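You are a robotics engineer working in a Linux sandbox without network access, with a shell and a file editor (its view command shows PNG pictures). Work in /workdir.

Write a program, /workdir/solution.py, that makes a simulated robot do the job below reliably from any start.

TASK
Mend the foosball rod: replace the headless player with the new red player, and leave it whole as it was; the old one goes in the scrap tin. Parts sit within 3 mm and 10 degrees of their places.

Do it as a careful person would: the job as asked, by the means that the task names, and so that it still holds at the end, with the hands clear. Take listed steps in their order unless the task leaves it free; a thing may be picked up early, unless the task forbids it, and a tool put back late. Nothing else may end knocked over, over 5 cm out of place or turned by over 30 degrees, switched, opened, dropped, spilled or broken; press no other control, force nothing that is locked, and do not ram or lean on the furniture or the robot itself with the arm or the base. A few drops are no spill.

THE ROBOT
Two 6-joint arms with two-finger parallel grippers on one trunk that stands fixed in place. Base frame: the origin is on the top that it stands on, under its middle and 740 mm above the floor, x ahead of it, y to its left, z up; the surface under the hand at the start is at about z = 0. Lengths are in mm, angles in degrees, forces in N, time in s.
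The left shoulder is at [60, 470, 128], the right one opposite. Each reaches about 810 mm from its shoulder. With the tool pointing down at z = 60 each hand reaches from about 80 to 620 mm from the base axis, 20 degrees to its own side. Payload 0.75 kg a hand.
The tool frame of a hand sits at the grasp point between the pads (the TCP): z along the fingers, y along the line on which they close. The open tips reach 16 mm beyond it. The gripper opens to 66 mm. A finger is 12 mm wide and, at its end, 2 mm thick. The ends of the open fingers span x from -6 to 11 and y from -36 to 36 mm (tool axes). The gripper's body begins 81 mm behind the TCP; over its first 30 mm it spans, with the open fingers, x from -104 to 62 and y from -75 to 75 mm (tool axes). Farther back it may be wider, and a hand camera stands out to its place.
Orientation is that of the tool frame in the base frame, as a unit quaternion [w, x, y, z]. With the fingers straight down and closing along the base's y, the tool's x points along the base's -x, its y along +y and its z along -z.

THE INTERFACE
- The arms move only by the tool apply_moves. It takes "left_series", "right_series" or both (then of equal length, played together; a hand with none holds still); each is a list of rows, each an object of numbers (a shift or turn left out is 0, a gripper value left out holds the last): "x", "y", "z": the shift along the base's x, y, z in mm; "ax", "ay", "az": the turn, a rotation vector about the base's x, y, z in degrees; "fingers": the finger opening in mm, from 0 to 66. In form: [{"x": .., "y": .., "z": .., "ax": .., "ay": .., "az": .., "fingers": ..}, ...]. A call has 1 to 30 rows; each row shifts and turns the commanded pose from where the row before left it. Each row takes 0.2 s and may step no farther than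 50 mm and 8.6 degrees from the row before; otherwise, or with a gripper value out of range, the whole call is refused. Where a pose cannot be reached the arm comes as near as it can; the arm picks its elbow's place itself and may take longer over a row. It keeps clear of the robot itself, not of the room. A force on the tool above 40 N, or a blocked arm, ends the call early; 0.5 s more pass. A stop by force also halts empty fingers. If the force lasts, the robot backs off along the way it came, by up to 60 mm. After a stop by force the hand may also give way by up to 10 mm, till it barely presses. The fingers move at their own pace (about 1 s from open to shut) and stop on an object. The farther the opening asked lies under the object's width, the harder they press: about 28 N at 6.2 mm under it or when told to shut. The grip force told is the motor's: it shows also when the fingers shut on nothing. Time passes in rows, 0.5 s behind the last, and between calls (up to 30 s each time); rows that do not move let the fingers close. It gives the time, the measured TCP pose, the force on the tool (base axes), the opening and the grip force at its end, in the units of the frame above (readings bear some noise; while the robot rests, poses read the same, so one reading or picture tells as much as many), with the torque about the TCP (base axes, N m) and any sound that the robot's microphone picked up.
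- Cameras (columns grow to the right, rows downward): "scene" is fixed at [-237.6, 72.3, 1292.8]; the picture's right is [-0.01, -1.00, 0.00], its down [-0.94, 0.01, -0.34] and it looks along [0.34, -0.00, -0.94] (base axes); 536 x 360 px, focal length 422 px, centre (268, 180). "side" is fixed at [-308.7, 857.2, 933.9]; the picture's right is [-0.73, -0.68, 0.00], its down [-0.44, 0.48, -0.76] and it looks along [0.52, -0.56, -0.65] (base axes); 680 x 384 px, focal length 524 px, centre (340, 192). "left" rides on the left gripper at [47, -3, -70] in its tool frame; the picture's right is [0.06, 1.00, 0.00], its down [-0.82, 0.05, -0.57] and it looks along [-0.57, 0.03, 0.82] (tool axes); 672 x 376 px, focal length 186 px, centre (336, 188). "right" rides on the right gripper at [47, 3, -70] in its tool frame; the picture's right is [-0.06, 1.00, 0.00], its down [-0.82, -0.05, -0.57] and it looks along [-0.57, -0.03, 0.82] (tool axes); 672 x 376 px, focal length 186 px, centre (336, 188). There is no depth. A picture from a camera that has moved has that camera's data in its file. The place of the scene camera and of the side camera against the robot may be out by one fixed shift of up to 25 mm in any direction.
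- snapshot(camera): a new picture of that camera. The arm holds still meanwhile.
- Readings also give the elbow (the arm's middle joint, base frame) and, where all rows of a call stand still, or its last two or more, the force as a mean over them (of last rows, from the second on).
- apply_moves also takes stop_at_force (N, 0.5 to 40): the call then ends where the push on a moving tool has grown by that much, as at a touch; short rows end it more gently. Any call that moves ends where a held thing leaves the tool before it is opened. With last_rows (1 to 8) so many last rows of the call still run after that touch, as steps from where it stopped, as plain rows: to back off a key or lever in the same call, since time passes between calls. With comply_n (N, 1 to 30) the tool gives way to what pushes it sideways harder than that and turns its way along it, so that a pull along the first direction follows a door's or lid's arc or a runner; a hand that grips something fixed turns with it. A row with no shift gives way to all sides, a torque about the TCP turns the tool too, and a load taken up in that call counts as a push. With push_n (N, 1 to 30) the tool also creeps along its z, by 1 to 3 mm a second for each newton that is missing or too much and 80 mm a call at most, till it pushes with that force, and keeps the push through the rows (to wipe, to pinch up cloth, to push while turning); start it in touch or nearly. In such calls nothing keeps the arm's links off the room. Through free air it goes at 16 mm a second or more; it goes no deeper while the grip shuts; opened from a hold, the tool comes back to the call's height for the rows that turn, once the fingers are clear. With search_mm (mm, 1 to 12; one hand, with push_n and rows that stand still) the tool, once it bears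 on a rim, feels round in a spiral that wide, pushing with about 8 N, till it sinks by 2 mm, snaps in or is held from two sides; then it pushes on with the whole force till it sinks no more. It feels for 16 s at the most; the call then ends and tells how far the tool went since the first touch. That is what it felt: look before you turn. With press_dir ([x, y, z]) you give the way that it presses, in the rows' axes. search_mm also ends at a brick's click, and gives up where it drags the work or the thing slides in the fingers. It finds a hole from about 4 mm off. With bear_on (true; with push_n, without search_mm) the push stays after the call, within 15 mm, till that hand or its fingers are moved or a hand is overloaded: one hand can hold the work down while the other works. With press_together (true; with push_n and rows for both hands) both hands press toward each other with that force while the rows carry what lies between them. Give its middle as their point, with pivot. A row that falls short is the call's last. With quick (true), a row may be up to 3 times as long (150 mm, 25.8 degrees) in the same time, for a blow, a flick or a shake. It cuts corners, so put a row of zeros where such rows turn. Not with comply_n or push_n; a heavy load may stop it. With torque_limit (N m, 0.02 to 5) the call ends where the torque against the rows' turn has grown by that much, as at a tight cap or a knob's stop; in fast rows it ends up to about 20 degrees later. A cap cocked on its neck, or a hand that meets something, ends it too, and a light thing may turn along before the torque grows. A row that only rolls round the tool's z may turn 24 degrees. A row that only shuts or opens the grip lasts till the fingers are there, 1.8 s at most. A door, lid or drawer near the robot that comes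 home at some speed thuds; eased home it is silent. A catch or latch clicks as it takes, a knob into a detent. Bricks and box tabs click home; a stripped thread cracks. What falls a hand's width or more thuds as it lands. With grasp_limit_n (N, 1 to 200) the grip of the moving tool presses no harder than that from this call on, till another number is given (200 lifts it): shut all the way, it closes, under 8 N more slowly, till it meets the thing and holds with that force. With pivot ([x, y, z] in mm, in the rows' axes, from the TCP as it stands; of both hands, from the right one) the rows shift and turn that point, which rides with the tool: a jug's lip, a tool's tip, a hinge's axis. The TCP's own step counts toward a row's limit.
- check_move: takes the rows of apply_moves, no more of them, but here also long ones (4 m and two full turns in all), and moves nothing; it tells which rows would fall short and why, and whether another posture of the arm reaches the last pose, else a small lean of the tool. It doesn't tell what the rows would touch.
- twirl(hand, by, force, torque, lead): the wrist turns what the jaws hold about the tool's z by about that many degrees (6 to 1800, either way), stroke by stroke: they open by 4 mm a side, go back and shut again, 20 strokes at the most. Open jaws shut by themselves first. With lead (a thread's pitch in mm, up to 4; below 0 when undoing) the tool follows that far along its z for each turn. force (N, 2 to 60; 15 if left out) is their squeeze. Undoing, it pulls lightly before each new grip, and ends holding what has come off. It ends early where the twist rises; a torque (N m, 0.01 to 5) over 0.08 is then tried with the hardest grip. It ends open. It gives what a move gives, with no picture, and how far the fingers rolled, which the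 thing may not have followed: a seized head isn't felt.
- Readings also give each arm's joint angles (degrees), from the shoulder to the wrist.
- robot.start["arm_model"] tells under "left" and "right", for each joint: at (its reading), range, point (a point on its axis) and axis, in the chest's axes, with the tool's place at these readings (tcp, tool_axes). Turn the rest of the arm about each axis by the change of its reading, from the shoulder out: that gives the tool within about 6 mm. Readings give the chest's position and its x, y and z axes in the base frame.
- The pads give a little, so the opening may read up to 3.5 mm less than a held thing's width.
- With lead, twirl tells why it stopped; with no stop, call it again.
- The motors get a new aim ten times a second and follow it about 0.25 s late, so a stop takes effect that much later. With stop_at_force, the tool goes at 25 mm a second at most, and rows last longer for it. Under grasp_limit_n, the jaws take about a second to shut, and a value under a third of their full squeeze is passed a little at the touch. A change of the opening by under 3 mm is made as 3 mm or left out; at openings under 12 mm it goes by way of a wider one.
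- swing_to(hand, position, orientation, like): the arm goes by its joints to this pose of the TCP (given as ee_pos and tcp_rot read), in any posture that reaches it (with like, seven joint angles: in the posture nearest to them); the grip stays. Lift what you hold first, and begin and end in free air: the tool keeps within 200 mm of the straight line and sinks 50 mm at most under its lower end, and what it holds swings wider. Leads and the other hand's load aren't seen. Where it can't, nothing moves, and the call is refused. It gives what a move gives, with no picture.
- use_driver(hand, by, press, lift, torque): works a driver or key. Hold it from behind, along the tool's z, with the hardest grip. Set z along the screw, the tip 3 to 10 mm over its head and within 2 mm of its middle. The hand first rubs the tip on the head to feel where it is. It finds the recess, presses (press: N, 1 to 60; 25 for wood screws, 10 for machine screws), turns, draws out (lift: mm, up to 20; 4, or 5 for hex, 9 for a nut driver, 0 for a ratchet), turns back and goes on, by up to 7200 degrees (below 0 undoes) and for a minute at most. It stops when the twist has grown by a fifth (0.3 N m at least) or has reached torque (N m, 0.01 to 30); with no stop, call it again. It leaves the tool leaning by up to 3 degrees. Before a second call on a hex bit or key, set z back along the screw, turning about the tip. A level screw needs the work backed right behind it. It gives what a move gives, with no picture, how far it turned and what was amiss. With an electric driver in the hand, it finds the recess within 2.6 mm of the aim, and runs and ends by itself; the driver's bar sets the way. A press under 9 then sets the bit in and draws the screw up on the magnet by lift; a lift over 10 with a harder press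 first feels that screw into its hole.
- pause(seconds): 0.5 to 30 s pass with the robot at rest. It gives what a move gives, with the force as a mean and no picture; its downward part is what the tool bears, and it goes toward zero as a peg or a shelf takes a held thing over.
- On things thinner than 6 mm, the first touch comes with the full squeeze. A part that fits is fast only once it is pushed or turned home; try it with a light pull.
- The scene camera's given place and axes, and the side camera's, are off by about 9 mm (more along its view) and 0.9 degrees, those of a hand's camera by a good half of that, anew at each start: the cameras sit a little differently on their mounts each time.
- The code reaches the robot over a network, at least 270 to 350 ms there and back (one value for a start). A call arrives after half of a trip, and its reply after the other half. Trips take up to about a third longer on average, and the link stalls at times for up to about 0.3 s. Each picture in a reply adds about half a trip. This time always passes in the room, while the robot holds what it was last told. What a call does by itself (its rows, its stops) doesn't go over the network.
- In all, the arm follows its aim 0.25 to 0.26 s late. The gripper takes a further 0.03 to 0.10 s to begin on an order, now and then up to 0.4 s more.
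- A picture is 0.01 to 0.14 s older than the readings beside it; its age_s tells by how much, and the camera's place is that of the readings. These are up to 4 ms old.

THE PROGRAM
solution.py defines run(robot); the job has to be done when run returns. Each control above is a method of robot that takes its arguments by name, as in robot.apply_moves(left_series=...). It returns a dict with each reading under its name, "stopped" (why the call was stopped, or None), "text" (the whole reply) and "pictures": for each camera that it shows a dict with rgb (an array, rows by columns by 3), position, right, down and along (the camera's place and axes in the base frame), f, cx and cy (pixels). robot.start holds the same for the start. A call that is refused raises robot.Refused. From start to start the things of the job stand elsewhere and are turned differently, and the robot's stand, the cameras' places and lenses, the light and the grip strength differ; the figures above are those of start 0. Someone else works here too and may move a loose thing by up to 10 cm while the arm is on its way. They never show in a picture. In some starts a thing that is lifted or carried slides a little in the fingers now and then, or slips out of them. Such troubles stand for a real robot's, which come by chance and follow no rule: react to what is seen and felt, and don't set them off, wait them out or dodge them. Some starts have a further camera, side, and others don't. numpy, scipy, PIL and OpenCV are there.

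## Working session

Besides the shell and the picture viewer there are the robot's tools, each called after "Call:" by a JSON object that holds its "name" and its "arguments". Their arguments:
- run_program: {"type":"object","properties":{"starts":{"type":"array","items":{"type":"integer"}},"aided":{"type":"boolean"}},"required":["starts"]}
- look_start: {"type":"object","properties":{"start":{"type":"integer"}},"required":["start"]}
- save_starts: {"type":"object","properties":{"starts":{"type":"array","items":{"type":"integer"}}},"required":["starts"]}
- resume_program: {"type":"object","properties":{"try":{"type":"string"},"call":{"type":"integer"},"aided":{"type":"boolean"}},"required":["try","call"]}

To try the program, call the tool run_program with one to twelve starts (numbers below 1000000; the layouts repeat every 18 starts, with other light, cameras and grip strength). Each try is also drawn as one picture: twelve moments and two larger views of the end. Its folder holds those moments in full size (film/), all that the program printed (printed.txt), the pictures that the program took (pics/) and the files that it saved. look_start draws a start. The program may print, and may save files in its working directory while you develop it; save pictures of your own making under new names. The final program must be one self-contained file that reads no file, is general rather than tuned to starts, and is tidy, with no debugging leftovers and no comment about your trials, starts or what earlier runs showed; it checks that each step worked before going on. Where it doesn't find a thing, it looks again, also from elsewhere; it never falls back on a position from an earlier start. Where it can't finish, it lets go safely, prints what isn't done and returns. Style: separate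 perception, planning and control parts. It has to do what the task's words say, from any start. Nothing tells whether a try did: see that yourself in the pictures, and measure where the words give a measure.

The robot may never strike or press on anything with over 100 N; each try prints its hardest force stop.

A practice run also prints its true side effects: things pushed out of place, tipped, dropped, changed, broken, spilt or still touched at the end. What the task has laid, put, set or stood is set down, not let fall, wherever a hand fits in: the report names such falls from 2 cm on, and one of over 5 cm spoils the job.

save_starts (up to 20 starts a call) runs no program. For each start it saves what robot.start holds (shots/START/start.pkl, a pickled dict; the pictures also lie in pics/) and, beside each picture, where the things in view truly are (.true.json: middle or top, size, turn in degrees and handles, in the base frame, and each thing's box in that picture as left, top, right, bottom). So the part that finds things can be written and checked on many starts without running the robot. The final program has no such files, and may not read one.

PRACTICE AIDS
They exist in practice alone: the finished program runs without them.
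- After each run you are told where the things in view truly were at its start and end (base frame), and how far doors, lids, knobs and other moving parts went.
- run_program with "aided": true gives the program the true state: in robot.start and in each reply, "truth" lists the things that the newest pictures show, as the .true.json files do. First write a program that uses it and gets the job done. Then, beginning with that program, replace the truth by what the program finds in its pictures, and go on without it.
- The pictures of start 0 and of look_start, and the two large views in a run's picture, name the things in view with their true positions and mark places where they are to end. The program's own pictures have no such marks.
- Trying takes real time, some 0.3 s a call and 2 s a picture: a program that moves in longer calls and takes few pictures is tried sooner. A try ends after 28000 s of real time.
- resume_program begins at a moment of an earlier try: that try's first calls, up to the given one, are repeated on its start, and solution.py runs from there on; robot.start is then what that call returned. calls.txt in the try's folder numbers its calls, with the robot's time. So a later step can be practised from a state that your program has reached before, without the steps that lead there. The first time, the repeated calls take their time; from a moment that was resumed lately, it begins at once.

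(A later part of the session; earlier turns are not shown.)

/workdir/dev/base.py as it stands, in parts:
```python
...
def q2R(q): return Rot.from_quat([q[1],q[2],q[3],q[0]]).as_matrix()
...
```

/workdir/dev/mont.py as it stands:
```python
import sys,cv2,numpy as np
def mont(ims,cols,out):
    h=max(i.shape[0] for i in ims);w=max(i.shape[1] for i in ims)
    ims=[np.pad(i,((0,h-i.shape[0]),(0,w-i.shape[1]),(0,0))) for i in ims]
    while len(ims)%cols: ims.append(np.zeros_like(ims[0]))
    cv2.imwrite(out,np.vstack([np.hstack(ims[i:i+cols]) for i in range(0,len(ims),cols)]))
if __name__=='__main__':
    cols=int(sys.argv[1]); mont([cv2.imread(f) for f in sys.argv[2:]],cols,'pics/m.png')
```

```bash
cd /workdir; sed -n '1,48p' runs/003_start2/printed.txt | sed 's/gap.*//' | cut -c1-130; python3 - <<'E'
import pickle
log=pickle.load(open('/workdir/runs/003_start2/log.pkl','rb'))
for t,r in log:
    if t.startswith('s0') or t.startswith('s1'): print(t,r['left_joint angles'])
E
```

```text
f66 t 3.3 p [359.6 202.3 339.3] p-cmd [-0.4  2.3 -0.7] rot-cmd [-0.3  0.6  0.5] F [-12.4, 10.8, -14.2] 
f t 6.5 p [359.9 200.9 339.4] p-cmd [-0.1  0.9 -0.6] rot-cmd [-0.3  0.5  0.2] F [-8.7, 9.4, -9.0] 
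f t 9.7 p [359.9 200.6 339.3] p-cmd [-0.1  0.6 -0.7] rot-cmd [-0.3  0.5  0.2] F [-3.6, 3.1, -1.4] 
f t 12.7 p [360.  200.4 339.1] p-cmd [ 0.   0.4 -0.9] rot-cmd [-0.3  0.6  0.2] F [-3.2, 4.7, -2.1] 
f t 16.3 p [359.8 200.3 339. ] p-cmd [-0.2  0.3 -1. ] rot-cmd [-0.3  0.5  0.2] F [-3.0, 3.6, -1.5] 
v t 18.4 p [238.7 100.5 325. ] p-cmd [-1.3  0.5 -5. ] rot-cmd [ 0.6  0.8 -0.1] F [-6.2, 12.2, -10.2] 
v t 20.1 p [240.9  93.6 266. ] p-cmd [  0.9  -6.4 -14. ] rot-cmd [ 1.5  1.2 -0. ] F [8.6, -18.0, 8.9] 
v t 21.9 p [239.3 133.  269.1] p-cmd [ -0.7  -7.  -10.9] rot-cmd [ 1.3  1.1 -0. ] F [7.0, -13.7, 8.1] 
v t 23.7 p [277.9  98.2 277.1] p-cmd [-2.1 -1.8 -2.9] rot-cmd [-0.1  0.4  0.1] F [-8.6, 13.1, -10.3] 
v t 25.7 p [201.9  94.8 268. ] p-cmd [  1.9  -5.2 -12. ] rot-cmd [ 1.5  0.9 -0. ] F [6.3, -16.8, 8.7] 
v t 27.5 p [236.5  70.1 277.4] p-cmd [-3.5  0.1 -2.6] rot-cmd [-0.   0.3  0.1] F [-6.5, 15.0, -10.5] 
v t 30.3 p [241.   94.3 265.5] p-cmd [  1.   -5.7 -14.5] rot-cmd [ 1.7  0.8 -0.2] F [7.3, -17.4, 8.7] 
v t 33.1 p [241.4  95.9 267.5] p-cmd [  1.4  -4.1 -12.5] rot-cmd [ 1.9  0.3 -0.1] F [-1.4, 2.5, -6.6] 
v t 38.5 p [240.6  96.3 266.8] p-cmd [  0.6  -3.7 -13.2] rot-cmd [1.4 1.3 0.5] F [1.4, -3.5, -1.5] 
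v t 41.2 p [240.7 125.8 269.9] p-cmd [  0.7  -4.2 -10.1] rot-cmd [ 1.4  1.2 -0.5] F [6.8, -12.4, 7.2] 
v t 43.2 p [241.8 156.7 281.5] p-cmd [ 1.8 -3.3 -8.5] rot-cmd [1.4 1.  0.2] F [7.5, -9.5, 6.6] 
v t 45.6 p [338.7 100.8 275.9] p-cmd [-1.3  0.8 -4.1] rot-cmd [-0.3  0.6  0.2] F [-10.1, 15.1, -11.7] 
v t 47.6 p [346.9  97.4 180.3] p-cmd [ -3.1  -2.6 -19.7] rot-cmd [ 1.6  1.9 -0. ] F [13.1, -17.4, 4.5] 
v t 49.8 p [356.  158.1 114.3] p-cmd [ -4.   -1.9 -15.7] rot-cmd [1.5 1.9 0.2] F [11.5, -12.8, 0.4] 
v t 52.0 p [358.2 160.2  63.2] p-cmd [-1.8  0.2  3.2] rot-cmd [-0.1  0.8  0.2] F [0.3, -1.8, 5.5] 
v t 54.6 p [375.7 103.5  57.1] p-cmd [-4.3  3.5 -2.9] rot-cmd [0.3 0.9 0.6] F [-10.7, 12.1, -1.1] 
v t 57.0 p [379.7  99.2 179. ] p-cmd [ -0.3  -0.8 -21. ] rot-cmd [1.7 2.1 0.2] F [-1.9, 2.2, -6.5] 
v t 60.0 p [383.1 194.6 265. ] p-cmd [  3.1  -5.4 -15. ] rot-cmd [ 0.8  1.8 -0.4] F [12.8, -11.4, 5.7] 
v t 62.4 p [244.7 226.3 273.1] p-cmd [ 4.7 -3.7 -6.9] rot-cmd [ 0.7  1.1 -0.2] F [8.5, -9.6, 8.0] 
v t 64.3 p [240.4 228.6 197.5] p-cmd [ 0.4 -1.4 -2.5] rot-cmd [ 0.6  0.9 -0.1] F [6.4, -7.2, 4.1] 
v t 66.3 p [240.3 228.9 284. ] p-cmd [ 0.3 -1.1 -6. ] rot-cmd [-0.   0.5 -0.1] F [-3.3, 6.5, -7.8] 
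v t 68.2 p [241.2 101.1 286.6] p-cmd [ 1.2  1.1 -3.4] rot-cmd [-0.2 -0.1 -0.1] F [-6.4, 14.3, -9.6] 
s0 2 t 69.8 p [241.6  99.8 287.2] p-cmd [-0.4 -0.2 -2.8] rot-cmd [0.  0.  0.1] F [-8.0, 14.0, -10.7] 
s0 2 t 71.4 p [243.4  99.4 287.1] p-cmd [-0.6 -0.6 -2.9] rot-cmd [0.  0.  0.3] F [-8.6, 13.9, -10.1] 
s0 2 t 73.0 p [244.8  99.9 287.5] p-cmd [-1.2 -0.1 -2.5] rot-cmd [0.  0.  0.1] F [-7.0, 12.7, -9.4] 
s0 2 t 74.5 p [246.7 100.  287.4] p-cmd [-1.3  0.  -2.6] rot-cmd [0.  0.  0.1] F [-7.1, 12.4, -8.2] 
s0 -2 t 76.2 p [246.8  99.9 287.5] p-cmd [ 0.8 -0.1 -2.5] rot-cmd [0.  0.  0.1] F [-3.1, 7.9, -6.1] 
s0 -2 t 77.7 p [245.6  99.5 287.6] p-cmd [ 1.6 -0.5 -2.4] rot-cmd [ 0.  0. -0.] F [0.8, 0.8, 1.3] 
s0 -2 t 79.3 p [243.7  98.4 287.1] p-cmd [ 1.7 -1.6 -2.9] rot-cmd [0.2 0.  0.2] F [2.2, -3.6, 4.9] 
s0 -2 t 80.9 p [241.7  98.3 285.2] p-cmd [ 1.7 -1.7 -4.8] rot-cmd [0.4 0.3 0.2] F [5.2, -8.9, 6.7] 
s0 -2 t 82.5 p [239.6  98.4 281.6] p-cmd [ 1.6 -1.6 -8.4] rot-cmd [0.9 0.6 0.1] F [6.4, -11.6, 7.6] 
s0 -2 t 84.1 p [238.   97.5 281.5] p-cmd [ 2.  -2.5 -8.5] rot-cmd [ 0.9  0.6 -0. ] F [5.9, -9.6, 8.0] 
s0 -2 t 85.7 p [236.5  96.9 281.4] p-cmd [ 2.5 -3.1 -8.6] rot-cmd [ 0.9  0.6 -0. ] F [5.5, -9.9, 7.0] 
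s0 2 t 87.3 p [236.3  97.  281.4] p-cmd [ 0.3 -3.  -8.6] rot-cmd [ 0.9  0.6 -0. ] F [2.4, -6.6, 4.9] 
s1 2 t 88.9 p [236.1  97.4 279. ] p-cmd [  0.1  -4.6 -11. ] rot-cmd [ 1.2  0.6 -0. ] F [5.2, -14.1, 8.8] 
s1 2 t 90.5 p [236.7  98.9 275. ] p-cmd [  0.7  -5.1 -15. ] rot-cmd [1.6 0.8 0.1] F [7.9, -17.1, 8.2] 
s1 2 t 92.1 p [237.4 100.6 275.2] p-cmd [  1.4  -5.4 -14.8] rot-cmd [1.6 0.8 0.1] F [6.8, -14.0, 5.1] 
s1 2 t 93.7 p [237.8 102.4 276.3] p-cmd [  1.8  -5.6 -13.7] rot-cmd [1.6 0.8 0.1] F [7.0, -17.5, 8.3] 
s1 -2 t 95.2 p [237.7 102.8 276.3] p-cmd [  1.7  -3.2 -13.7] rot-cmd [1.6 0.8 0.1] F [2.4, -5.3, -0.2] 
s1 -2 t 96.8 p [237.8 102.8 276.8] p-cmd [  1.8  -1.2 -13.2] rot-cmd [1.5 0.7 0.1] F [-1.5, 3.4, -6.3] 
s1 -2 t 98.4 p [238.  101.3 280. ] p-cmd [  2.   -0.7 -10. ] rot-cmd [1.  0.5 0.1] F [-1.9, 7.1, -8.5] 
s1 -2 t 100.0 p [237.3 100.2 283.1] p-cmd [ 1.3  0.2 -6.9] rot-cmd [0.6 0.3 0.1] F [-4.2, 10.5, -9.8] 
s1 -2 t 101.6 p [236.4  99.  285.8] p-cmd [ 0.4  1.  -4.2] rot-cmd [ 0.1  0.2 -0. ] F [-5.3, 13.7, -10.6] 
s0 2 [63.9, 12.5, 0.0, 62.2, 0.0, 105.3, 3.9]
s0 2 [63.7, 12.7, 0.0, 61.9, 0.0, 105.4, 3.8]
s0 2 [63.5, 12.9, 0.0, 61.6, 0.0, 105.6, 3.5]
s0 2 [63.2, 13.0, 0.0, 61.6, 0.0, 105.6, 3.3]
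s0 -2 [63.2, 13.0, 0.0, 61.5, 0.0, 105.6, 3.3]
s0 -2 [63.4, 13.0, 0.0, 61.5, 0.0, 105.6, 3.4]
s0 -2 [63.7, 13.0, 0.0, 61.5, 0.0, 105.6, 3.7]
s0 -2 [63.9, 13.1, 0.0, 61.9, 0.1, 105.6, 3.9]
s0 -2 [64.2, 13.1, 0.0, 62.6, 0.1, 105.4, 4.2]
s0 -2 [64.4, 13.0, 0.0, 62.6, 0.1, 105.4, 4.4]
s0 -2 [64.7, 13.0, 0.0, 62.6, 0.1, 105.4, 4.6]
s0 2 [64.7, 13.0, 0.0, 62.7, 0.1, 105.3, 4.6]
s1 2 [64.7, 13.0, 0.0, 63.2, 0.1, 105.2, 4.6]
s1 2 [64.5, 12.9, 0.0, 64.1, 0.1, 104.9, 4.6]
s1 2 [64.3, 12.7, 0.0, 64.4, 0.1, 104.8, 4.4]
s1 2 [64.2, 12.4, 0.0, 64.6, 0.1, 104.8, 4.3]
s1 -2 [64.1, 12.3, 0.0, 64.7, 0.1, 104.8, 4.3]
s1 -2 [64.1, 12.2, 0.0, 64.7, 0.1, 104.8, 4.3]
s1 -2 [64.2, 12.2, 0.0, 64.1, 0.1, 104.8, 4.3]
s1 -2 [64.3, 12.2, 0.0, 63.4, 0.1, 105.0, 4.4]
s1 -2 [64.5, 12.2, 0.0, 62.9, 0.1, 105.1, 4.5]
s1 -2 [64.7, 12.6, 0.0, 62.1, 0.1, 105.4, 4.7]
s1 -2 [64.8, 13.0, 0.0, 61.6, 0.1, 105.4, 4.8]
s1 2 [64.8, 13.0, 0.0, 61.6, 0.1, 105.5, 4.8]
```

```bash
cd /workdir; cat > dev/kin.py <<'E'
import numpy as np
from scipy.spatial.transform import Rotation as Rot
class Kin:
    def __init__(s,m,chest=(0,0,128)):
        s.idx=[0,1,3,4,5,6]
        s.at=np.array(m['at'])[s.idx]; s.pt=np.array(m['point'])[s.idx]+chest
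        a=np.array(m['axis'])[s.idx]; s.ax=a/np.linalg.norm(a,axis=1)[:,None]
        s.tcp=np.array(m['tcp'])+chest; s.R=Rot.from_matrix(np.array(m['tool_axes']).T).as_matrix()
    def fk(s,q,jac=False):
        R=np.eye(3);t=np.zeros(3);A=[];P=[]
        for a,p,d in zip(s.ax,s.pt,np.radians(q-s.at)):
            A.append(R@a);P.append(R@p+t)
            r=Rot.from_rotvec(a*d).as_matrix()
            t=R@(p-r@p)+t;R=R@r
        p=R@s.tcp+t;Rt=R@s.R
        if not jac: return p,Rt
        A=np.array(A);P=np.array(P)
        return p,Rt,np.vstack([np.cross(A,p-P).T,A.T])
    def ik(s,p,R,q):
        q=np.array(q,float)
        for _ in range(30):
            p0,R0,J=s.fk(q,True)
            e=np.r_[p-p0,Rot.from_matrix(R@R0.T).as_rotvec()]
            d=np.degrees(np.linalg.solve(J,e)); q+=d*min(1,20/max(1e-9,np.abs(d).max()))
            if np.abs(d).max()<1e-4:break
        return q
E
python3 - <<'E'
import pickle,sys,re
sys.path.insert(0,'/workdir/dev')
from kin import *
from base import *
np.set_printoptions(precision=2)
for run in ['003_start2']:
    log=pickle.load(open(f'/workdir/runs/{run}/log.pkl','rb'))
    K=Kin(log[0][1]['arm_model']['left'])
    L=[l for l in open(f'/workdir/runs/{run}/printed.txt') if 'p-cmd' in l]
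    R=[r for t,r in log[1:] if 'left_ee_pos' in r]
    prev=None
    for l in L:
        t=float(l.split(' t ')[1].split()[0])
        r=[r for r in R if r['time_s']==t][0]
        v=[np.array(list(map(float,m.split()))) for m in re.findall(r'\[([^\],]+)\]',l)[:3]]
        q=np.array(r['left_joint angles'])[K.idx]
        p,Rm=K.fk(q)
        qc=K.ik(p-v[1],Rot.from_rotvec(-v[2],degrees=True).as_matrix()@Rm,q)
        print(l[:6],'fkerr',np.round(p-v[0],1),'q-qc',q-qc,'dqc',None if prev is None else np.round(qc-prev,1)[:5])
        prev=qc
E
```

```text
f66 t  fkerr [-0.1  0.3  0.3] q-qc [-0.52 -0.38  0.73  0.7  -0.1   0.31] dqc None
f t 6. fkerr [-0.3  0.2  0.2] q-qc [-0.36 -0.11  0.3   0.63 -0.02  0.13] dqc [-0.1 -0.1  0.1  0.2 -0.1]
f t 9. fkerr [0.  0.2 0. ] q-qc [-0.33 -0.07  0.26  0.63 -0.02  0.16] dqc [-0.   0.1 -0.1 -0.   0. ]
f t 12 fkerr [-0.1  0.4  0.2] q-qc [-0.35  0.03  0.14  0.7   0.07  0.17] dqc [ 0.  -0.1  0.1 -0.1 -0.1]
f t 16 fkerr [-0.1 -0.3 -0.4] q-qc [-0.29 -0.08  0.34  0.63 -0.09  0.2 ] dqc [ 0.   0.2 -0.2  0.1  0.2]
v t 18 fkerr [ 0.6 -0.   0.2] q-qc [-0.09 -0.08  1.18  0.5  -0.21  0.03] dqc [22.   0.7  1.  -0.1 -1.9]
v t 20 fkerr [0.3 0.2 0.2] q-qc [ 0.07  2.17 -0.34  0.44  0.04  0.17] dqc [  0.   -4.4  16.5  -0.  -12. ]
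v t 21 fkerr [-0.1 -0.   0.1] q-qc [ 0.41  1.99 -0.44  0.36  0.12  0.47] dqc [-2.6 -7.7 10.4  0.1 -2.8]
v t 23 fkerr [-0.3 -0.2 -0.2] q-qc [ 0.18  0.02  0.54  0.41 -0.45  0.39] dqc [ -2.1  12.2 -16.8  -0.    4.7]
v t 25 fkerr [ 0.2  0.2 -0.4] q-qc [-0.14  1.97 -0.33  0.31  0.08 -0.08] dqc [ 9.9 -8.  11.5 -0.  -3.4]
v t 27 fkerr [-0.4  0.1 -0.2] q-qc [ 0.29 -0.47  1.24  0.29 -0.64  0.47] dqc [ -3.4  10.  -14.5   0.    4.4]
v t 30 fkerr [-0.1 -0.1 -0.2] q-qc [ 0.23  2.02 -0.02 -0.02 -0.12  0.02] dqc [-1.7 -6.6  9.7  0.  -3.2]
v t 33 fkerr [ 0.   0.3 -0.4] q-qc [ 0.34  1.8  -0.09 -0.57  0.13  0.12] dqc [-0.1  0.1 -0.1  0.2  0.2]
v t 38 fkerr [ 0.2 -0.   0.3] q-qc [-0.12  1.58  0.35  0.58 -0.11  0.51] dqc [ 0.1  0.  -0.1 -0.1  0. ]
v t 41 fkerr [ 0.3  0.3 -0.4] q-qc [ 0.06  1.78 -0.34  0.36  0.44 -0.35] dqc [ -6.  -15.   20.6   7.7 -18.2]
v t 43 fkerr [ 0.5  0.1 -0.5] q-qc [ 0.3   1.52 -0.25 -0.37  0.26  0.63] dqc [ -8.6 -12.1  14.5  12.  -12.3]
v t 45 fkerr [-0.1 -0.3 -0.2] q-qc [-0.22 -0.81  2.17  0.7  -1.24  0.22] dqc [  3.5  41.  -56.3 -19.8  37.9]
v t 47 fkerr [ 0.2 -0.4 -0.2] q-qc [ 0.27  1.85  0.87  0.52 -0.29  0.29] dqc [ -1.   -3.1  20.6  -0.  -17.7]
v t 49 fkerr [0.1 0.  0.4] q-qc [0.4  2.07 0.04 0.35 0.29 0.51] dqc [ -6.   -6.8  23.7   0.1 -16.9]
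v t 52 fkerr [ 0.6 -0.2  0.2] q-qc [-0.15 -0.2  -0.35  0.71  1.04 -0.24] dqc [  0.    4.5   7.4  -0.2 -11.9]
v t 54 fkerr [ 0.2 -0.  -0.2] q-qc [-0.09 -0.31  1.13  0.51 -0.    0.35] dqc [  3.1  10.4 -17.2   0.2   6.8]
v t 57 fkerr [ 0.4 -0.2  0.1] q-qc [-0.11  2.06  0.67  0.48 -0.06  0.14] dqc [  0.   -3.4 -21.5  -0.1  24.9]
v t 60 fkerr [ 0.2 -0.1 -0.3] q-qc [ 0.03  2.09 -0.07  0.56 -0.12 -0.24] dqc [ -8.9 -13.9   6.   -0.1   8. ]
v t 62 fkerr [0.1 0.6 0. ] q-qc [-0.58  1.7  -0.41  0.45 -0.07 -0.71] dqc [ 12.9 -24.1  29.5   0.   -5.3]
v t 64 fkerr [-0.2 -0.   0. ] q-qc [-0.14  0.98 -0.5   0.36  0.55 -0.28] dqc [  0.1  -0.4  15.7   0.1 -15.5]
v t 66 fkerr [-0.2 -0.2 -0.4] q-qc [-0.18  0.2   0.97  0.4  -0.86 -0.22] dqc [  0.    0.8 -18.   -0.   17.4]
v t 68 fkerr [-0.3 -0.3  0.4] q-qc [-0.22 -0.51  1.39 -0.   -1.11 -0.32] dqc [ 10.9  22.7 -27.9   0.    5.2]
s0 2 t fkerr [-0.1 -0.2  0.3] q-qc [ 0.06 -0.18  0.82  0.   -0.63  0.16] dqc [-0.3  0.2 -0.2 -0.   0. ]
s0 2 t fkerr [-0.2  0.1  0.4] q-qc [ 0.11 -0.13  0.76  0.   -0.63  0.41] dqc [-0.2  0.1 -0.2 -0.   0.1]
s0 2 t fkerr [-0.1 -0.2  0.1] q-qc [ 0.15 -0.27  0.89  0.   -0.61  0.25] dqc [-0.2  0.3 -0.4 -0.   0.2]
s0 2 t fkerr [ 0.   0.4 -0.5] q-qc [ 0.16 -0.31  0.96  0.   -0.65  0.26] dqc [-0.3  0.1 -0.1 -0.   0. ]
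s0 -2  fkerr [ 0.   0.3 -0.1] q-qc [-0.09 -0.06  0.58  0.   -0.52  0.01] dqc [ 0.3 -0.3  0.3  0.  -0.1]
s0 -2  fkerr [-0.1  0.1 -0.2] q-qc [-0.17  0.11  0.31 -0.   -0.43 -0.17] dqc [ 0.3 -0.2  0.3  0.  -0.1]
s0 -2  fkerr [-0.1  0.2  0.3] q-qc [-0.07  0.47 -0.09 -0.09 -0.19  0.1 ] dqc [ 0.2 -0.4  0.4  0.1 -0.2]
s0 -2  fkerr [ 0.   0.  -0.6] q-qc [-0.15  0.62  0.06  0.1  -0.19  0.07] dqc [ 0.3 -0.1  0.2 -0.1 -0. ]
s0 -2  fkerr [-0.2 -0.3 -0.5] q-qc [-0.18  0.84  0.47  0.16 -0.24 -0.04] dqc [ 0.3 -0.2  0.3 -0.1 -0.2]
s0 -2  fkerr [0.  0.3 0.3] q-qc [-0.18  1.06  0.18  0.16 -0.17 -0.13] dqc [ 0.2 -0.3  0.3 -0.  -0.1]
s0 -2  fkerr [-0.4 -0.1  0.4] q-qc [-0.21  1.22 -0.04  0.16 -0.12 -0.17] dqc [ 0.3 -0.2  0.2 -0.  -0. ]
s0 2 t fkerr [-0.2 -0.3 -0.1] q-qc [ 0.06  0.99  0.3   0.16 -0.22  0.11] dqc [-0.3  0.2 -0.2  0.  -0. ]
s1 2 t fkerr [-0.3 -0.  -0.2] q-qc [ 0.25  1.38  0.22  0.03 -0.26  0.26] dqc [-0.2 -0.4  0.6  0.1 -0.1]
s1 2 t fkerr [-0.1  0.2  0. ] q-qc [ 0.2   1.68  0.6   0.04 -0.49  0.31] dqc [-0.2 -0.4  0.5 -0.  -0.1]
s1 2 t fkerr [ 0.1 -0.1 -0.3] q-qc [ 0.14  1.82  0.37  0.03 -0.4   0.25] dqc [-0.1 -0.3  0.5  0.  -0.2]
s1 2 t fkerr [-0.2 -0.4 -0.2] q-qc [ 0.1   1.95 -0.03  0.03 -0.14  0.21] dqc [-0.1 -0.4  0.6  0.  -0.3]
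s1 -2  fkerr [ 0.3 -0.1  0. ] q-qc [-0.03  1.45  0.67  0.02 -0.34  0.08] dqc [ 0.   0.4 -0.6  0.   0.2]
s1 -2  fkerr [0.1 0.1 0.2] q-qc [-0.14  0.97  1.25 -0.03 -0.56 -0.05] dqc [ 0.1  0.4 -0.6  0.   0.2]
s1 -2  fkerr [-0.1  0.1  0. ] q-qc [-0.22  0.64  1.08  0.02 -0.6  -0.11] dqc [ 0.2  0.3 -0.4 -0.   0. ]
s1 -2  fkerr [0.3 0.1 0.5] q-qc [-0.18  0.2   1.08  0.01 -0.61 -0.08] dqc [ 0.1  0.4 -0.7  0.   0.2]
s1 -2  fkerr [0.2 0.  0.3] q-qc [-0.18 -0.3   1.25  0.14 -0.78 -0.14] dqc [ 0.2  0.5 -0.7 -0.1  0.3]
s1 -2  fkerr [-0.   0.1 -0.2] q-qc [-0.12 -0.35  1.01  0.14 -0.71 -0.08] dqc [ 0.1  0.5 -0.6  0.   0.2]
s1 -2  fkerr [ 0.3 -0.2 -0.2] q-qc [-0.11 -0.4   1.16  0.14 -0.8  -0.07] dqc [ 0.1  0.5 -0.6 -0.   0.1]
s1 2 t fkerr [ 0.3  0.2 -0.4] q-qc [ 0.02  0.05  0.46  0.14 -0.56  0.06] dqc [-0.1 -0.5  0.7 -0.  -0.1]
s2 2 t fkerr [ 0.3  0.5 -0.1] q-qc [ 0.08  0.04  0.84  0.06 -0.52  0.09] dqc [-0.1  0.  -0.5  0.1  0.4]
s2 2 t fkerr [ 0.2 -0.   0.5] q-qc [ 0.04 -0.08  1.03  0.06 -0.59  0.05] dqc [ 0.   0.1 -0.7  0.   0.4]
s2 2 t fkerr [-0.3 -0.2 -0.4] q-qc [ 0.03 -0.2   0.81  0.14 -0.66  0.07] dqc [ 0.1  0.3 -0.7 -0.1  0.7]
s2 2 t fkerr [-0.2 -0.1 -0.4] q-qc [ 0.08 -0.27  1.11  0.05 -0.71  0.1 ] dqc [-0.   0.1 -0.5  0.1  0.4]
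s2 -2  fkerr [-0.1  0.  -0. ] q-qc [ 0.1  -0.05  0.37  0.05 -0.19  0.12] dqc [-0.  -0.2  0.6  0.  -0.5]
s2 -2  fkerr [-0.1  0.   0.3] q-qc [ 0.11  0.08  0.34  0.05 -0.29  0.12] dqc [-0.  -0.1  0.5  0.  -0.4]
s2 -2  fkerr [ 0.  -0.  -0.4] q-qc [ 0.12  0.25  0.12  0.05 -0.24  0.13] dqc [-0.  -0.1  0.6 -0.  -0.5]
s2 -2  fkerr [ 0.1  0.2 -0.1] q-qc [ 0.1   0.35  0.03  0.14 -0.21  0.14] dqc [ 0.  -0.1  0.5 -0.1 -0.3]
s2 -2  fkerr [ 0.   0.1 -0.3] q-qc [ 0.08  0.52  0.15  0.15 -0.27  0.12] dqc [ 0.  -0.2  0.7 -0.  -0.5]
s2 -2  fkerr [-0.   0.1 -0.2] q-qc [ 0.1   0.64 -0.01  0.11 -0.14  0.12] dqc [-0.  -0.1  0.6  0.  -0.4]
s2 -2  fkerr [ 0.1  0.1 -0.2] q-qc [ 0.14  0.8  -0.02  0.02 -0.11  0.15] dqc [-0.  -0.2  0.6  0.1 -0.5]
s2 2 t fkerr [ 0.1 -0.  -0.2] q-qc [ 0.15  0.58  0.7   0.02 -0.6   0.15] dqc [-0.   0.2 -0.7 -0.   0.6]
```

```bash
cd /workdir; python3 - <<'E'
import cv2,sys,numpy as np,pickle
sys.path.insert(0,'dev')
from mont import mont
ims=[]
for run in ('003_start2','003_start10'):
    log=pickle.load(open(f'runs/{run}/log.pkl','rb'))
    P=[(t,r['pictures']['left']) for t,r in log[1:] if r.get('pictures')]
    for t,p in P[:4]:
        if t=='f40': continue
        im=p['rgb'].astype(float)/255
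        ims.append((cv2.resize(im[110:,170:500]**0.6,None,fx=1.6,fy=1.6)*255).astype(np.uint8)[:,:,::-1])
mont(ims,3,'pics/m.png')
E
```

```text
(no output)
```

View /workdir/pics/m.png

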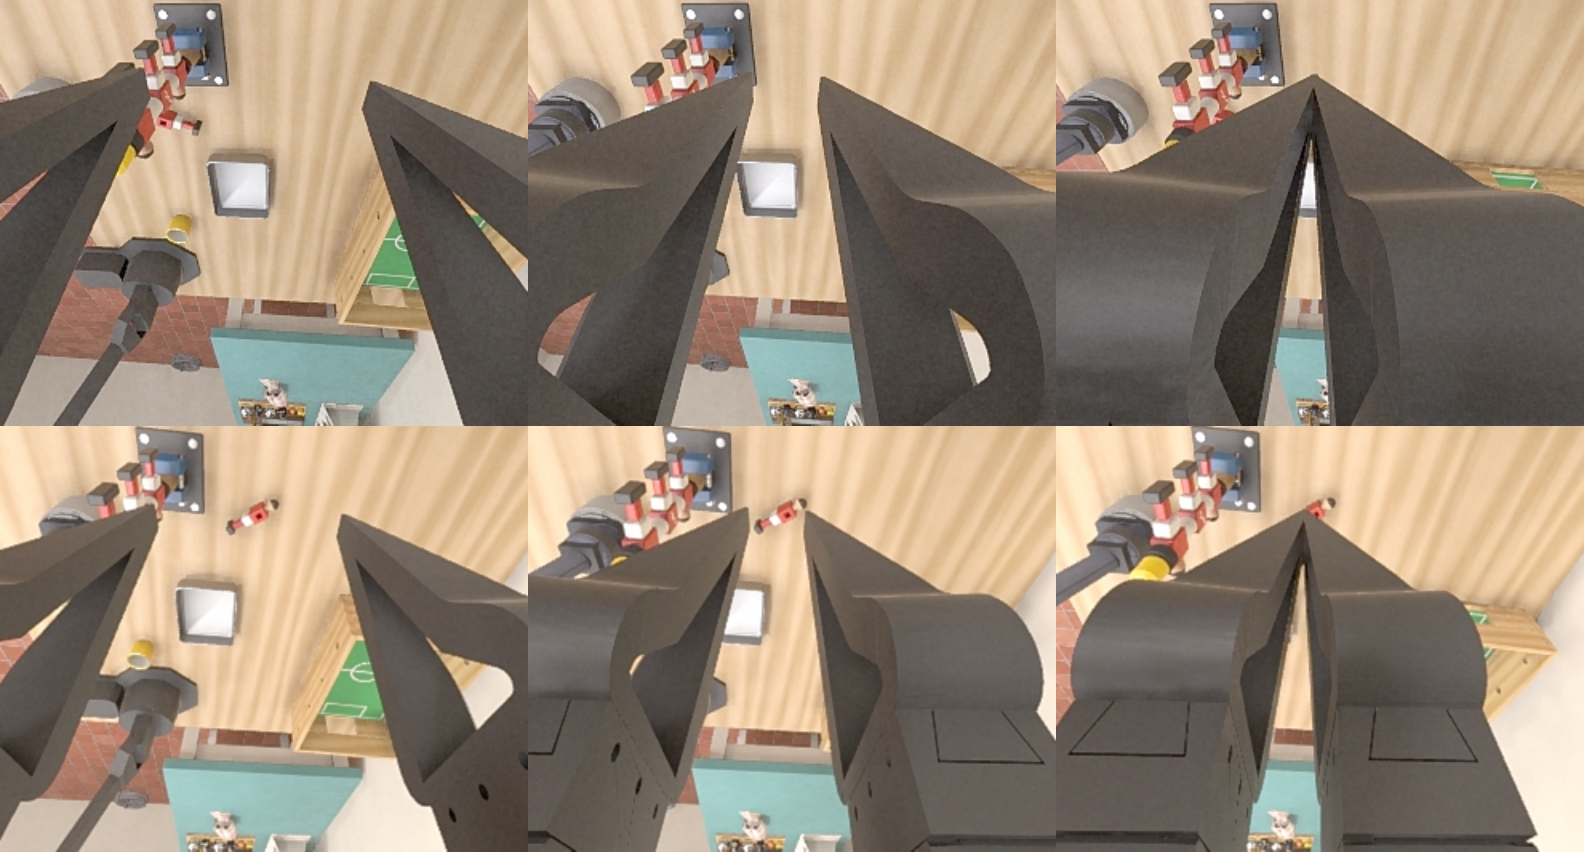

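```bash
cd /workdir; python3 - <<'E'
import cv2,sys,numpy as np,pickle
sys.path.insert(0,'dev')
from base import *
from mont import mont
np.set_printoptions(precision=2)
ims=[]
for s in range(18):
    d=pickle.load(open(f'shots/{s}/start.pkl','rb'))
    p=d['pictures']['left'];R=q2R(d['left_tcp_rot']);t=np.array(d['left_ee_pos'])
    print(s,p['f'],p['cx'],p['rgb'].shape[:2],R.T@(p['position']-t),R.T@p['right'],R.T@p['along'],p['rgb'].mean((0,1)).round())
    ims.append(cv2.resize(p['rgb'],None,fx=.4,fy=.4,interpolation=cv2.INTER_AREA)[:,:,::-1])
mont(ims,6,'pics/m.png')
E
```

```text
0 186.1 336.0 (376, 672) [ 47.02  -2.96 -69.53] [0.06 1.   0.  ] [-0.57  0.03  0.82] [128. 108.  88.]
1 186.1 336.0 (376, 672) [ 47.11  -2.85 -69.72] [ 0.06  1.   -0.  ] [-0.57  0.03  0.82] [113. 100.  82.]
2 186.1 336.0 (376, 672) [ 47.11  -2.69 -69.52] [0.06 1.   0.  ] [-0.57  0.03  0.82] [152. 129. 108.]
3 186.1 336.0 (376, 672) [ 47.11  -2.88 -69.64] [0.06 1.   0.  ] [-0.58  0.03  0.82] [126. 112.  91.]
4 186.1 336.0 (376, 672) [ 47.75  -2.72 -69.73] [ 0.06  1.   -0.  ] [-0.58  0.04  0.82] [135. 114.  84.]
5 186.1 336.0 (376, 672) [ 47.05  -3.09 -69.73] [ 0.06  1.   -0.  ] [-0.57  0.04  0.82] [145. 113.  84.]
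6 186.1 336.0 (376, 672) [ 47.12  -2.88 -69.84] [0.06 1.   0.  ] [-0.57  0.03  0.82] [148. 114.  80.]
7 186.1 336.0 (376, 672) [ 47.16  -2.48 -69.44] [0.06 1.   0.  ] [-0.57  0.04  0.82] [134. 111.  82.]
8 186.1 336.0 (376, 672) [ 47.02  -2.42 -69.63] [0.06 1.   0.  ] [-0.57  0.03  0.82] [138. 114.  87.]
9 186.1 336.0 (376, 672) [ 47.65  -3.03 -69.32] [ 0.06  1.   -0.  ] [-0.57  0.04  0.82] [135. 115.  91.]
10 186.1 336.0 (376, 672) [ 45.47  -2.49 -67.43] [0.06 1.   0.  ] [-0.57  0.03  0.82] [153. 131. 108.]
11 186.1 336.0 (376, 672) [ 47.01  -2.67 -69.74] [0.06 1.   0.  ] [-0.57  0.03  0.82] [141. 120.  94.]
12 186.1 336.0 (376, 672) [ 47.52  -2.52 -69.63] [0.06 1.   0.  ] [-0.57  0.03  0.82] [136. 108.  79.]
13 186.1 336.0 (376, 672) [ 47.12  -2.38 -69.33] [ 0.06  1.   -0.  ] [-0.57  0.03  0.82] [145. 119.  89.]
14 186.1 336.0 (376, 672) [ 47.32  -2.92 -69.63] [0.06 1.   0.  ] [-0.57  0.03  0.82] [142. 118.  91.]
15 186.1 336.0 (376, 672) [ 47.61  -2.98 -69.43] [0.06 1.   0.  ] [-0.57  0.03  0.82] [129. 110.  86.]
16 186.1 336.0 (376, 672) [ 47.38  -3.08 -69.43] [0.06 1.   0.  ] [-0.57  0.03  0.82] [136. 115.  87.]
17 186.1 336.0 (376, 672) [ 47.58  -2.93 -69.52] [0.06 1.   0.  ] [-0.57  0.03  0.82] [121. 100.  75.]
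```

View /workdir/pics/m.png

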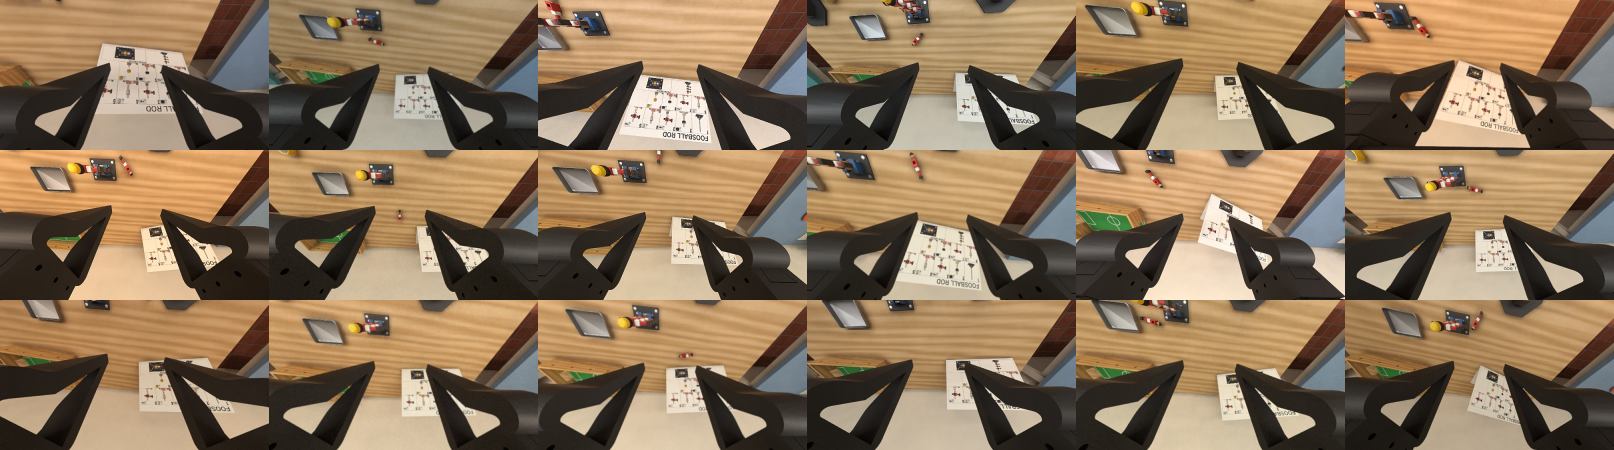

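```bash
cd /workdir; cat > dev/vis0.py <<'E'
import numpy as np, cv2
from scipy.spatial import ConvexHull
from scipy.spatial.transform import Rotation
def pose(p=(0,0,0),R=None):
    T=np.eye(4);T[:3,3]=p
    if R is not None:T[:3,:3]=R
    return T
def inv(T): return pose(-T[:3,:3].T@T[:3,3],T[:3,:3].T)
def app(T,P): return np.asarray(P)@T[:3,:3].T+T[:3,3]
def rot(v): return Rotation.from_rotvec(v,degrees=True).as_matrix()
def rotvec(R): return Rotation.from_matrix(R).as_rotvec(degrees=True)
COL={'red':(170,38,30),'white':(205,195,175),'black':(42,38,35),'yellow':(205,165,25),'blue':(50,85,120),'steel':(190,185,180),'skin':(200,145,100),'wood':(175,135,85),'grey':(62,60,58),'handle':(130,90,45),'finger':(35,32,30)}
def box_pts(c,size,r=0):
    S=np.array([[x,y,z] for x in(-1,1) for y in(-1,1) for z in(-1,1)],float)
    h=np.array(size)/2-r
    if r==0: return c+S*h
    D=np.array([[1,0,0],[0,1,0],[0,0,1],[1,1,0],[1,0,1],[0,1,1],[1,1,1]],float);D/=np.linalg.norm(D,axis=1)[:,None]
    return (c+S[:,None]*(h+r*D)[None]).reshape(-1,3)
def lathe_pts(c,prof,n=24):
    a=np.arange(n)*2*np.pi/n
    return np.vstack([np.c_[r*np.cos(a),r*np.sin(a),np.full(n,z)] for r,z in prof])+c
def ball_pts(c,r,lo=-90,hi=90):
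    P=lathe_pts(np.zeros(3),[(r*np.cos(t),r*np.sin(t)) for t in np.radians(np.linspace(lo,hi,7))],16)
    return P[:,[2,0,1]]+c
class Solid:
    def __init__(s,pts,col,use=True):
        s.pts=np.asarray(pts,float);s.col=col;s.use=use;s._pl=None
        s.c=s.pts.mean(0);s.r=np.linalg.norm(s.pts-s.c,axis=1).max()
    @property
    def planes(s):
        if s._pl is None: s._pl=np.unique(ConvexHull(s.pts).equations.round(5),axis=0)
        return s._pl
class View:
    def __init__(s,p):
        s.rgb=p['rgb'];s.f=p['f'];s.c=np.array([p['cx']-.5,p['cy']-.5])
        s.T=pose(p['position'],Rotation.from_matrix(np.c_[p['right'],p['down'],p['along']]).as_matrix())
        s.img=cv2.GaussianBlur(s.rgb.astype(np.float32),(0,0),0.6)
    def proj(s,P): return P[...,:2]/P[...,2:]*s.f+s.c
    def rays(s,uv): return np.c_[(uv-s.c)/s.f,np.ones(len(uv))]
    def at(s,uv):
        uv=uv.astype(np.float32)
        return cv2.remap(s.img,uv[...,0],uv[...,1],cv2.INTER_LINEAR,borderMode=cv2.BORDER_REPLICATE)
def cast(scene,D):
    """scene: list of (solid, T cam<-obj)"""
    depth=np.full(len(D),np.inf);who=np.full(len(D),-1)
    U=D/np.linalg.norm(D,axis=1)[:,None]
    for k,(s,T) in enumerate(scene):
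        c=app(T,s.c);near=np.flatnonzero(c@c-(U@c)**2<s.r**2)
        if not len(near):continue
        N=s.planes[:,:3]@T[:3,:3].T;d=s.planes[:,3]-N@T[:3,3]
        den=D[near]@N.T;den[den==0]=1e-12;t=-d/den
        t0=np.where(den<0,t,0).max(1);t1=np.where(den>0,t,np.inf).min(1)
        ok=(t0<t1)&(t0<depth[near]);depth[near[ok]]=t0[ok];who[near[ok]]=k
    return who,depth
def outline(v,scene,which,step=2.,margin=1.5):
    K=[];I=[];J=[];W=[];UV=[];N=[];Z=[]
    for k in which:
        s,T=scene[k];P=app(T,s.pts)
        if not s.use or P[:,2].min()<10:continue
        uv=v.proj(P);i=cv2.convexHull(uv.astype(np.float32),returnPoints=False)[:,0];j=np.roll(i,-1)
        e=uv[j]-uv[i];L=np.linalg.norm(e,axis=1)+1e-9;cum=np.r_[0,np.cumsum(L)]
        t=np.arange(step/2,cum[-1],step);m=np.searchsorted(cum,t)-1;a=(t-cum[m])/L[m]
        w=a*P[i[m],2]/(a*P[i[m],2]+(1-a)*P[j[m],2])
        K.append(np.full(len(m),k));I.append(i[m]);J.append(j[m]);W.append(w)
        UV.append(uv[i[m]]+a[:,None]*e[m]);N.append(np.c_[e[m,1],-e[m,0]]/L[m,None]);Z.append(P[i[m],2]*(1-w)+P[j[m],2]*w)
    K,I,J,W,UV,N,Z=map(np.concatenate,(K,I,J,W,UV,N,Z))
    h,w=v.rgb.shape[:2]
    ok=(UV>3).all(1)&(UV<[w-4,h-4]).all(1)
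    K,I,J,W,UV,N,Z=[a[ok] for a in(K,I,J,W,UV,N,Z)]
    a,_=cast(scene,v.rays(UV-margin*N));b,zb=cast(scene,v.rays(UV+margin*N))
    c,zc=cast(scene,v.rays(UV-.1*N))
    cols=np.array([COL[s.col] for s,_ in scene]+[COL['wood']],float)
    diff=cols[b]-cols[K];n=np.linalg.norm(diff,axis=1)
    ok=(a==K)&(c==K)&(zb>Z-1)&(n>50)
    return dict(K=K[ok],I=I[ok],J=J[ok],W=W[ok],UV=UV[ok],N=N[ok],E=diff[ok]/n[ok,None],S=n[ok])
def pts3(scene,o):
    P=np.zeros((len(o['K']),3))
    for k in np.unique(o['K']):
        m=o['K']==k;s,T=scene[k];w=o['W'][m,None]
        P[m]=app(T,s.pts[o['I'][m]]*(1-w)+s.pts[o['J'][m]]*w)
    return P
def edges(v,o,reach):
    t=np.arange(-reach-1,reach+1.01,.5)
    prof=np.einsum('ntc,nc->nt',v.at(o['UV'][:,None]+t[None,:,None]*o['N'][:,None]),o['E'])
    g=prof[:,2:]-prof[:,:-2];t=t[1:-1]
    i=(g[:,1:-1]*np.exp(-.5*(t[1:-1]/(1.2*reach))**2)).argmax(1)+1;r=np.arange(len(g))
    a,b,c=g[r,i-1],g[r,i],g[r,i+1]
    off=t[i]+.5*np.clip(.5*(a-c)/np.minimum(a-2*b+c,-1e-6),-1,1)
    w=np.clip(b/(.15*o['S']),0,1)**2*(b>.05*o['S'])
    return off,w
def fit(v,solids,T,others=(),reaches=(8,6,4,3,2,2),prior=(.05,.05,.05,.05,.05,.05)):
    T=T.copy();T0=T.copy()
    for reach in reaches:
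        scene=[(s,T) for s in solids]+list(others)
        o=outline(v,scene,range(len(solids)));P=app(inv(T),pts3(scene,o))
        off,w=edges(v,o,reach);goal=((o['UV']*o['N']).sum(1)+off)
        for it in range(4):
            Q=app(T,P);r=goal-(v.proj(Q)*o['N']).sum(1)
            g=np.c_[o['N'],-(o['N']*Q[:,:2]).sum(1)/Q[:,2]]*v.f/Q[:,2:]@T[:3,:3]
            Jm=np.c_[g,np.radians(np.cross(P,g))]
            ww=w/(1+(r/(reach/(2+it)))**2)
            D=inv(T0)@T;x=np.r_[D[:3,3],rotvec(D[:3,:3])];L=np.diag(np.array(prior)**2)
            d=np.linalg.solve(Jm.T@(Jm*ww[:,None])+L,Jm.T@(ww*r)-L@x)
            T=T@pose(d[:3],rot(d[3:]))
    o['goal']=goal;o['w']=w;o['r']=r
    return T,float((w*(np.abs(r)<1)).mean()),o
def draw(v,scene,which,k=4,pad=15,o=None):
    if o is None:o=outline(v,scene,which)
    lo=np.maximum(o['UV'].min(0)-pad,0).astype(int);hi=(o['UV'].max(0)+pad).astype(int)
    im=v.rgb[lo[1]:hi[1],lo[0]:hi[0],::-1]
    if k is None:k=min(8,500/max(im.shape[:2]))
    im=cv2.resize(im,None,fx=k,fy=k,interpolation=cv2.INTER_CUBIC)
    for u in o['UV']: cv2.circle(im,tuple(np.round((u-lo+.5)*k-.5).astype(int).tolist()),1,(0,255,0),-1)
    return im
E
cat > dev/shapes0.py <<'E'
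from vis0 import *
A=np.array
P0=dict(t0=-13,t1=11,tw=18.5,s0=-26,sw=15.5,sh=24,l0=-45,lw=10,lh=14,fw=15,fy=0,fh=28,f0=-57,hx=23,hr=9.5,hair=25,hairr=9.8,
 cr=10.5,cr2=8,cz=19,br=12.5,spr=9,px=120,py=90,ph=6,sx=47,sy=33,sr=6,jx=23,jt=18,jw=54,jh=36)
def player(p,z=0,head=True):
    c=z+14
    S=[Solid(box_pts(A([(p['t0']+p['t1'])/2,0,c]),[p['t1']-p['t0'],p['tw'],28],1),'red'),
       Solid(box_pts(A([(p['s0']+p['t0']+2)/2,0,c]),[p['t0']+2-p['s0'],p['sw'],p['sh']],2.5),'white'),
       Solid(box_pts(A([(p['s0']+p['l0'])/2,0,c]),[p['s0']-p['l0']+4,p['lw'],p['lh']],2),'red'),
       Solid(box_pts(A([(p['f0']+p['l0'])/2,p['fy'],c]),[p['l0']-p['f0'],p['fw'],p['fh']],1.5),'black')]
    if head:S+=[Solid(ball_pts(A([p['hx'],0,c]),p['hr']),'skin'),Solid(ball_pts(A([p['hx'],0,c]),p['hairr'],np.degrees(np.arcsin((p['hair']-p['hx'])/p['hairr']))),'black')]
    return S
def cap(p,z=0): return [Solid(lathe_pts(A([0,0,z]),[(p['cr'],0),(p['cr'],p['cz']),(p['cr2'],22)]),'yellow')]
def buffer(p,z=0): return [Solid(lathe_pts(A([0,0,z]),[(p['br'],0),(p['br'],14)]),'black')]
def spacer(p,z=0): return [Solid(lathe_pts(A([0,0,z]),[(p['spr'],0),(p['spr'],26)]),'white')]
def vice(p):
    S=[Solid(box_pts(A([0,0,p['ph']/2]),[p['px'],p['py'],p['ph']]),'grey')]
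    S+=[Solid(lathe_pts(A([a*p['sx'],b*p['sy'],p['ph']]),[(p['sr'],0),(p['sr']*.6,2)],12),'steel') for a in(-1,1) for b in(-1,1)]
    S+=[Solid(box_pts(A([a*p['jx'],0,(p['jh']+p['ph'])/2]),[p['jt'],p['jw'],p['jh']-p['ph']],2),'blue') for a in(-1,1)]
    S+=[Solid(lathe_pts(A([0,0,0]),[(14,6),(14,55),(10,62)]),'handle',False)]
    return S
def stack(p): return vice(p)+buffer(p,62)+player(p,76)+spacer(p,104)+player(p,130,False)+spacer(p,158)+player(p,184)+buffer(p,212)+cap(p,227)
E
cat > dev/t1.py <<'E'
import sys,pickle;sys.path.insert(0,'dev')
from shapes0 import *
from mont import mont
np.set_printoptions(precision=1,suppress=True)
log=pickle.load(open('runs/003_start2/log.pkl','rb'))
P=[(t,r['pictures']['left']) for t,r in log[1:] if r.get('pictures')]
W=pose([240,100,0],rot([0,0,-90]));S=stack(P0);ims=[]
for i in (4,7,11,15,16,21):
    v=View(P[i][1]);T=inv(v.T)@W
    T,q,o=fit(v,S,T,reaches=(12,10,8,6,4,3,2,2));E=W@inv(T)
    print(i,round(q,2),E[:3,3]-v.T[:3,3],rotvec(E[:3,:3]@v.T[:3,:3].T))
    ims.append(draw(v,None,None,None,o=o))
mont(ims,3,'pics/m.png')
E
time python3 dev/t1.py
```

```text
4 0.8 [11.7  4.2 -5.2] [ 1.1  2.7 -4.5]
7 0.7 [10.4  5.4 -5.5] [ 0.7  2.8 -3.5]
11 0.75 [ 5.3 11.9 -2.5] [ 0.8  2.5 -4. ]
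15 0.58 [10.1  6.4 -4.8] [ 0.5  2.7 -3.5]
16 0.21 [ 16.1 -18.8  -1.4] [ 4.9  3.8 -5.6]
21 0.7 [ 9.5  0.8 -6.3] [-0.2  3.  -4.3]
real	0m1.813s
user	0m1.731s
sys	0m0.197s
```

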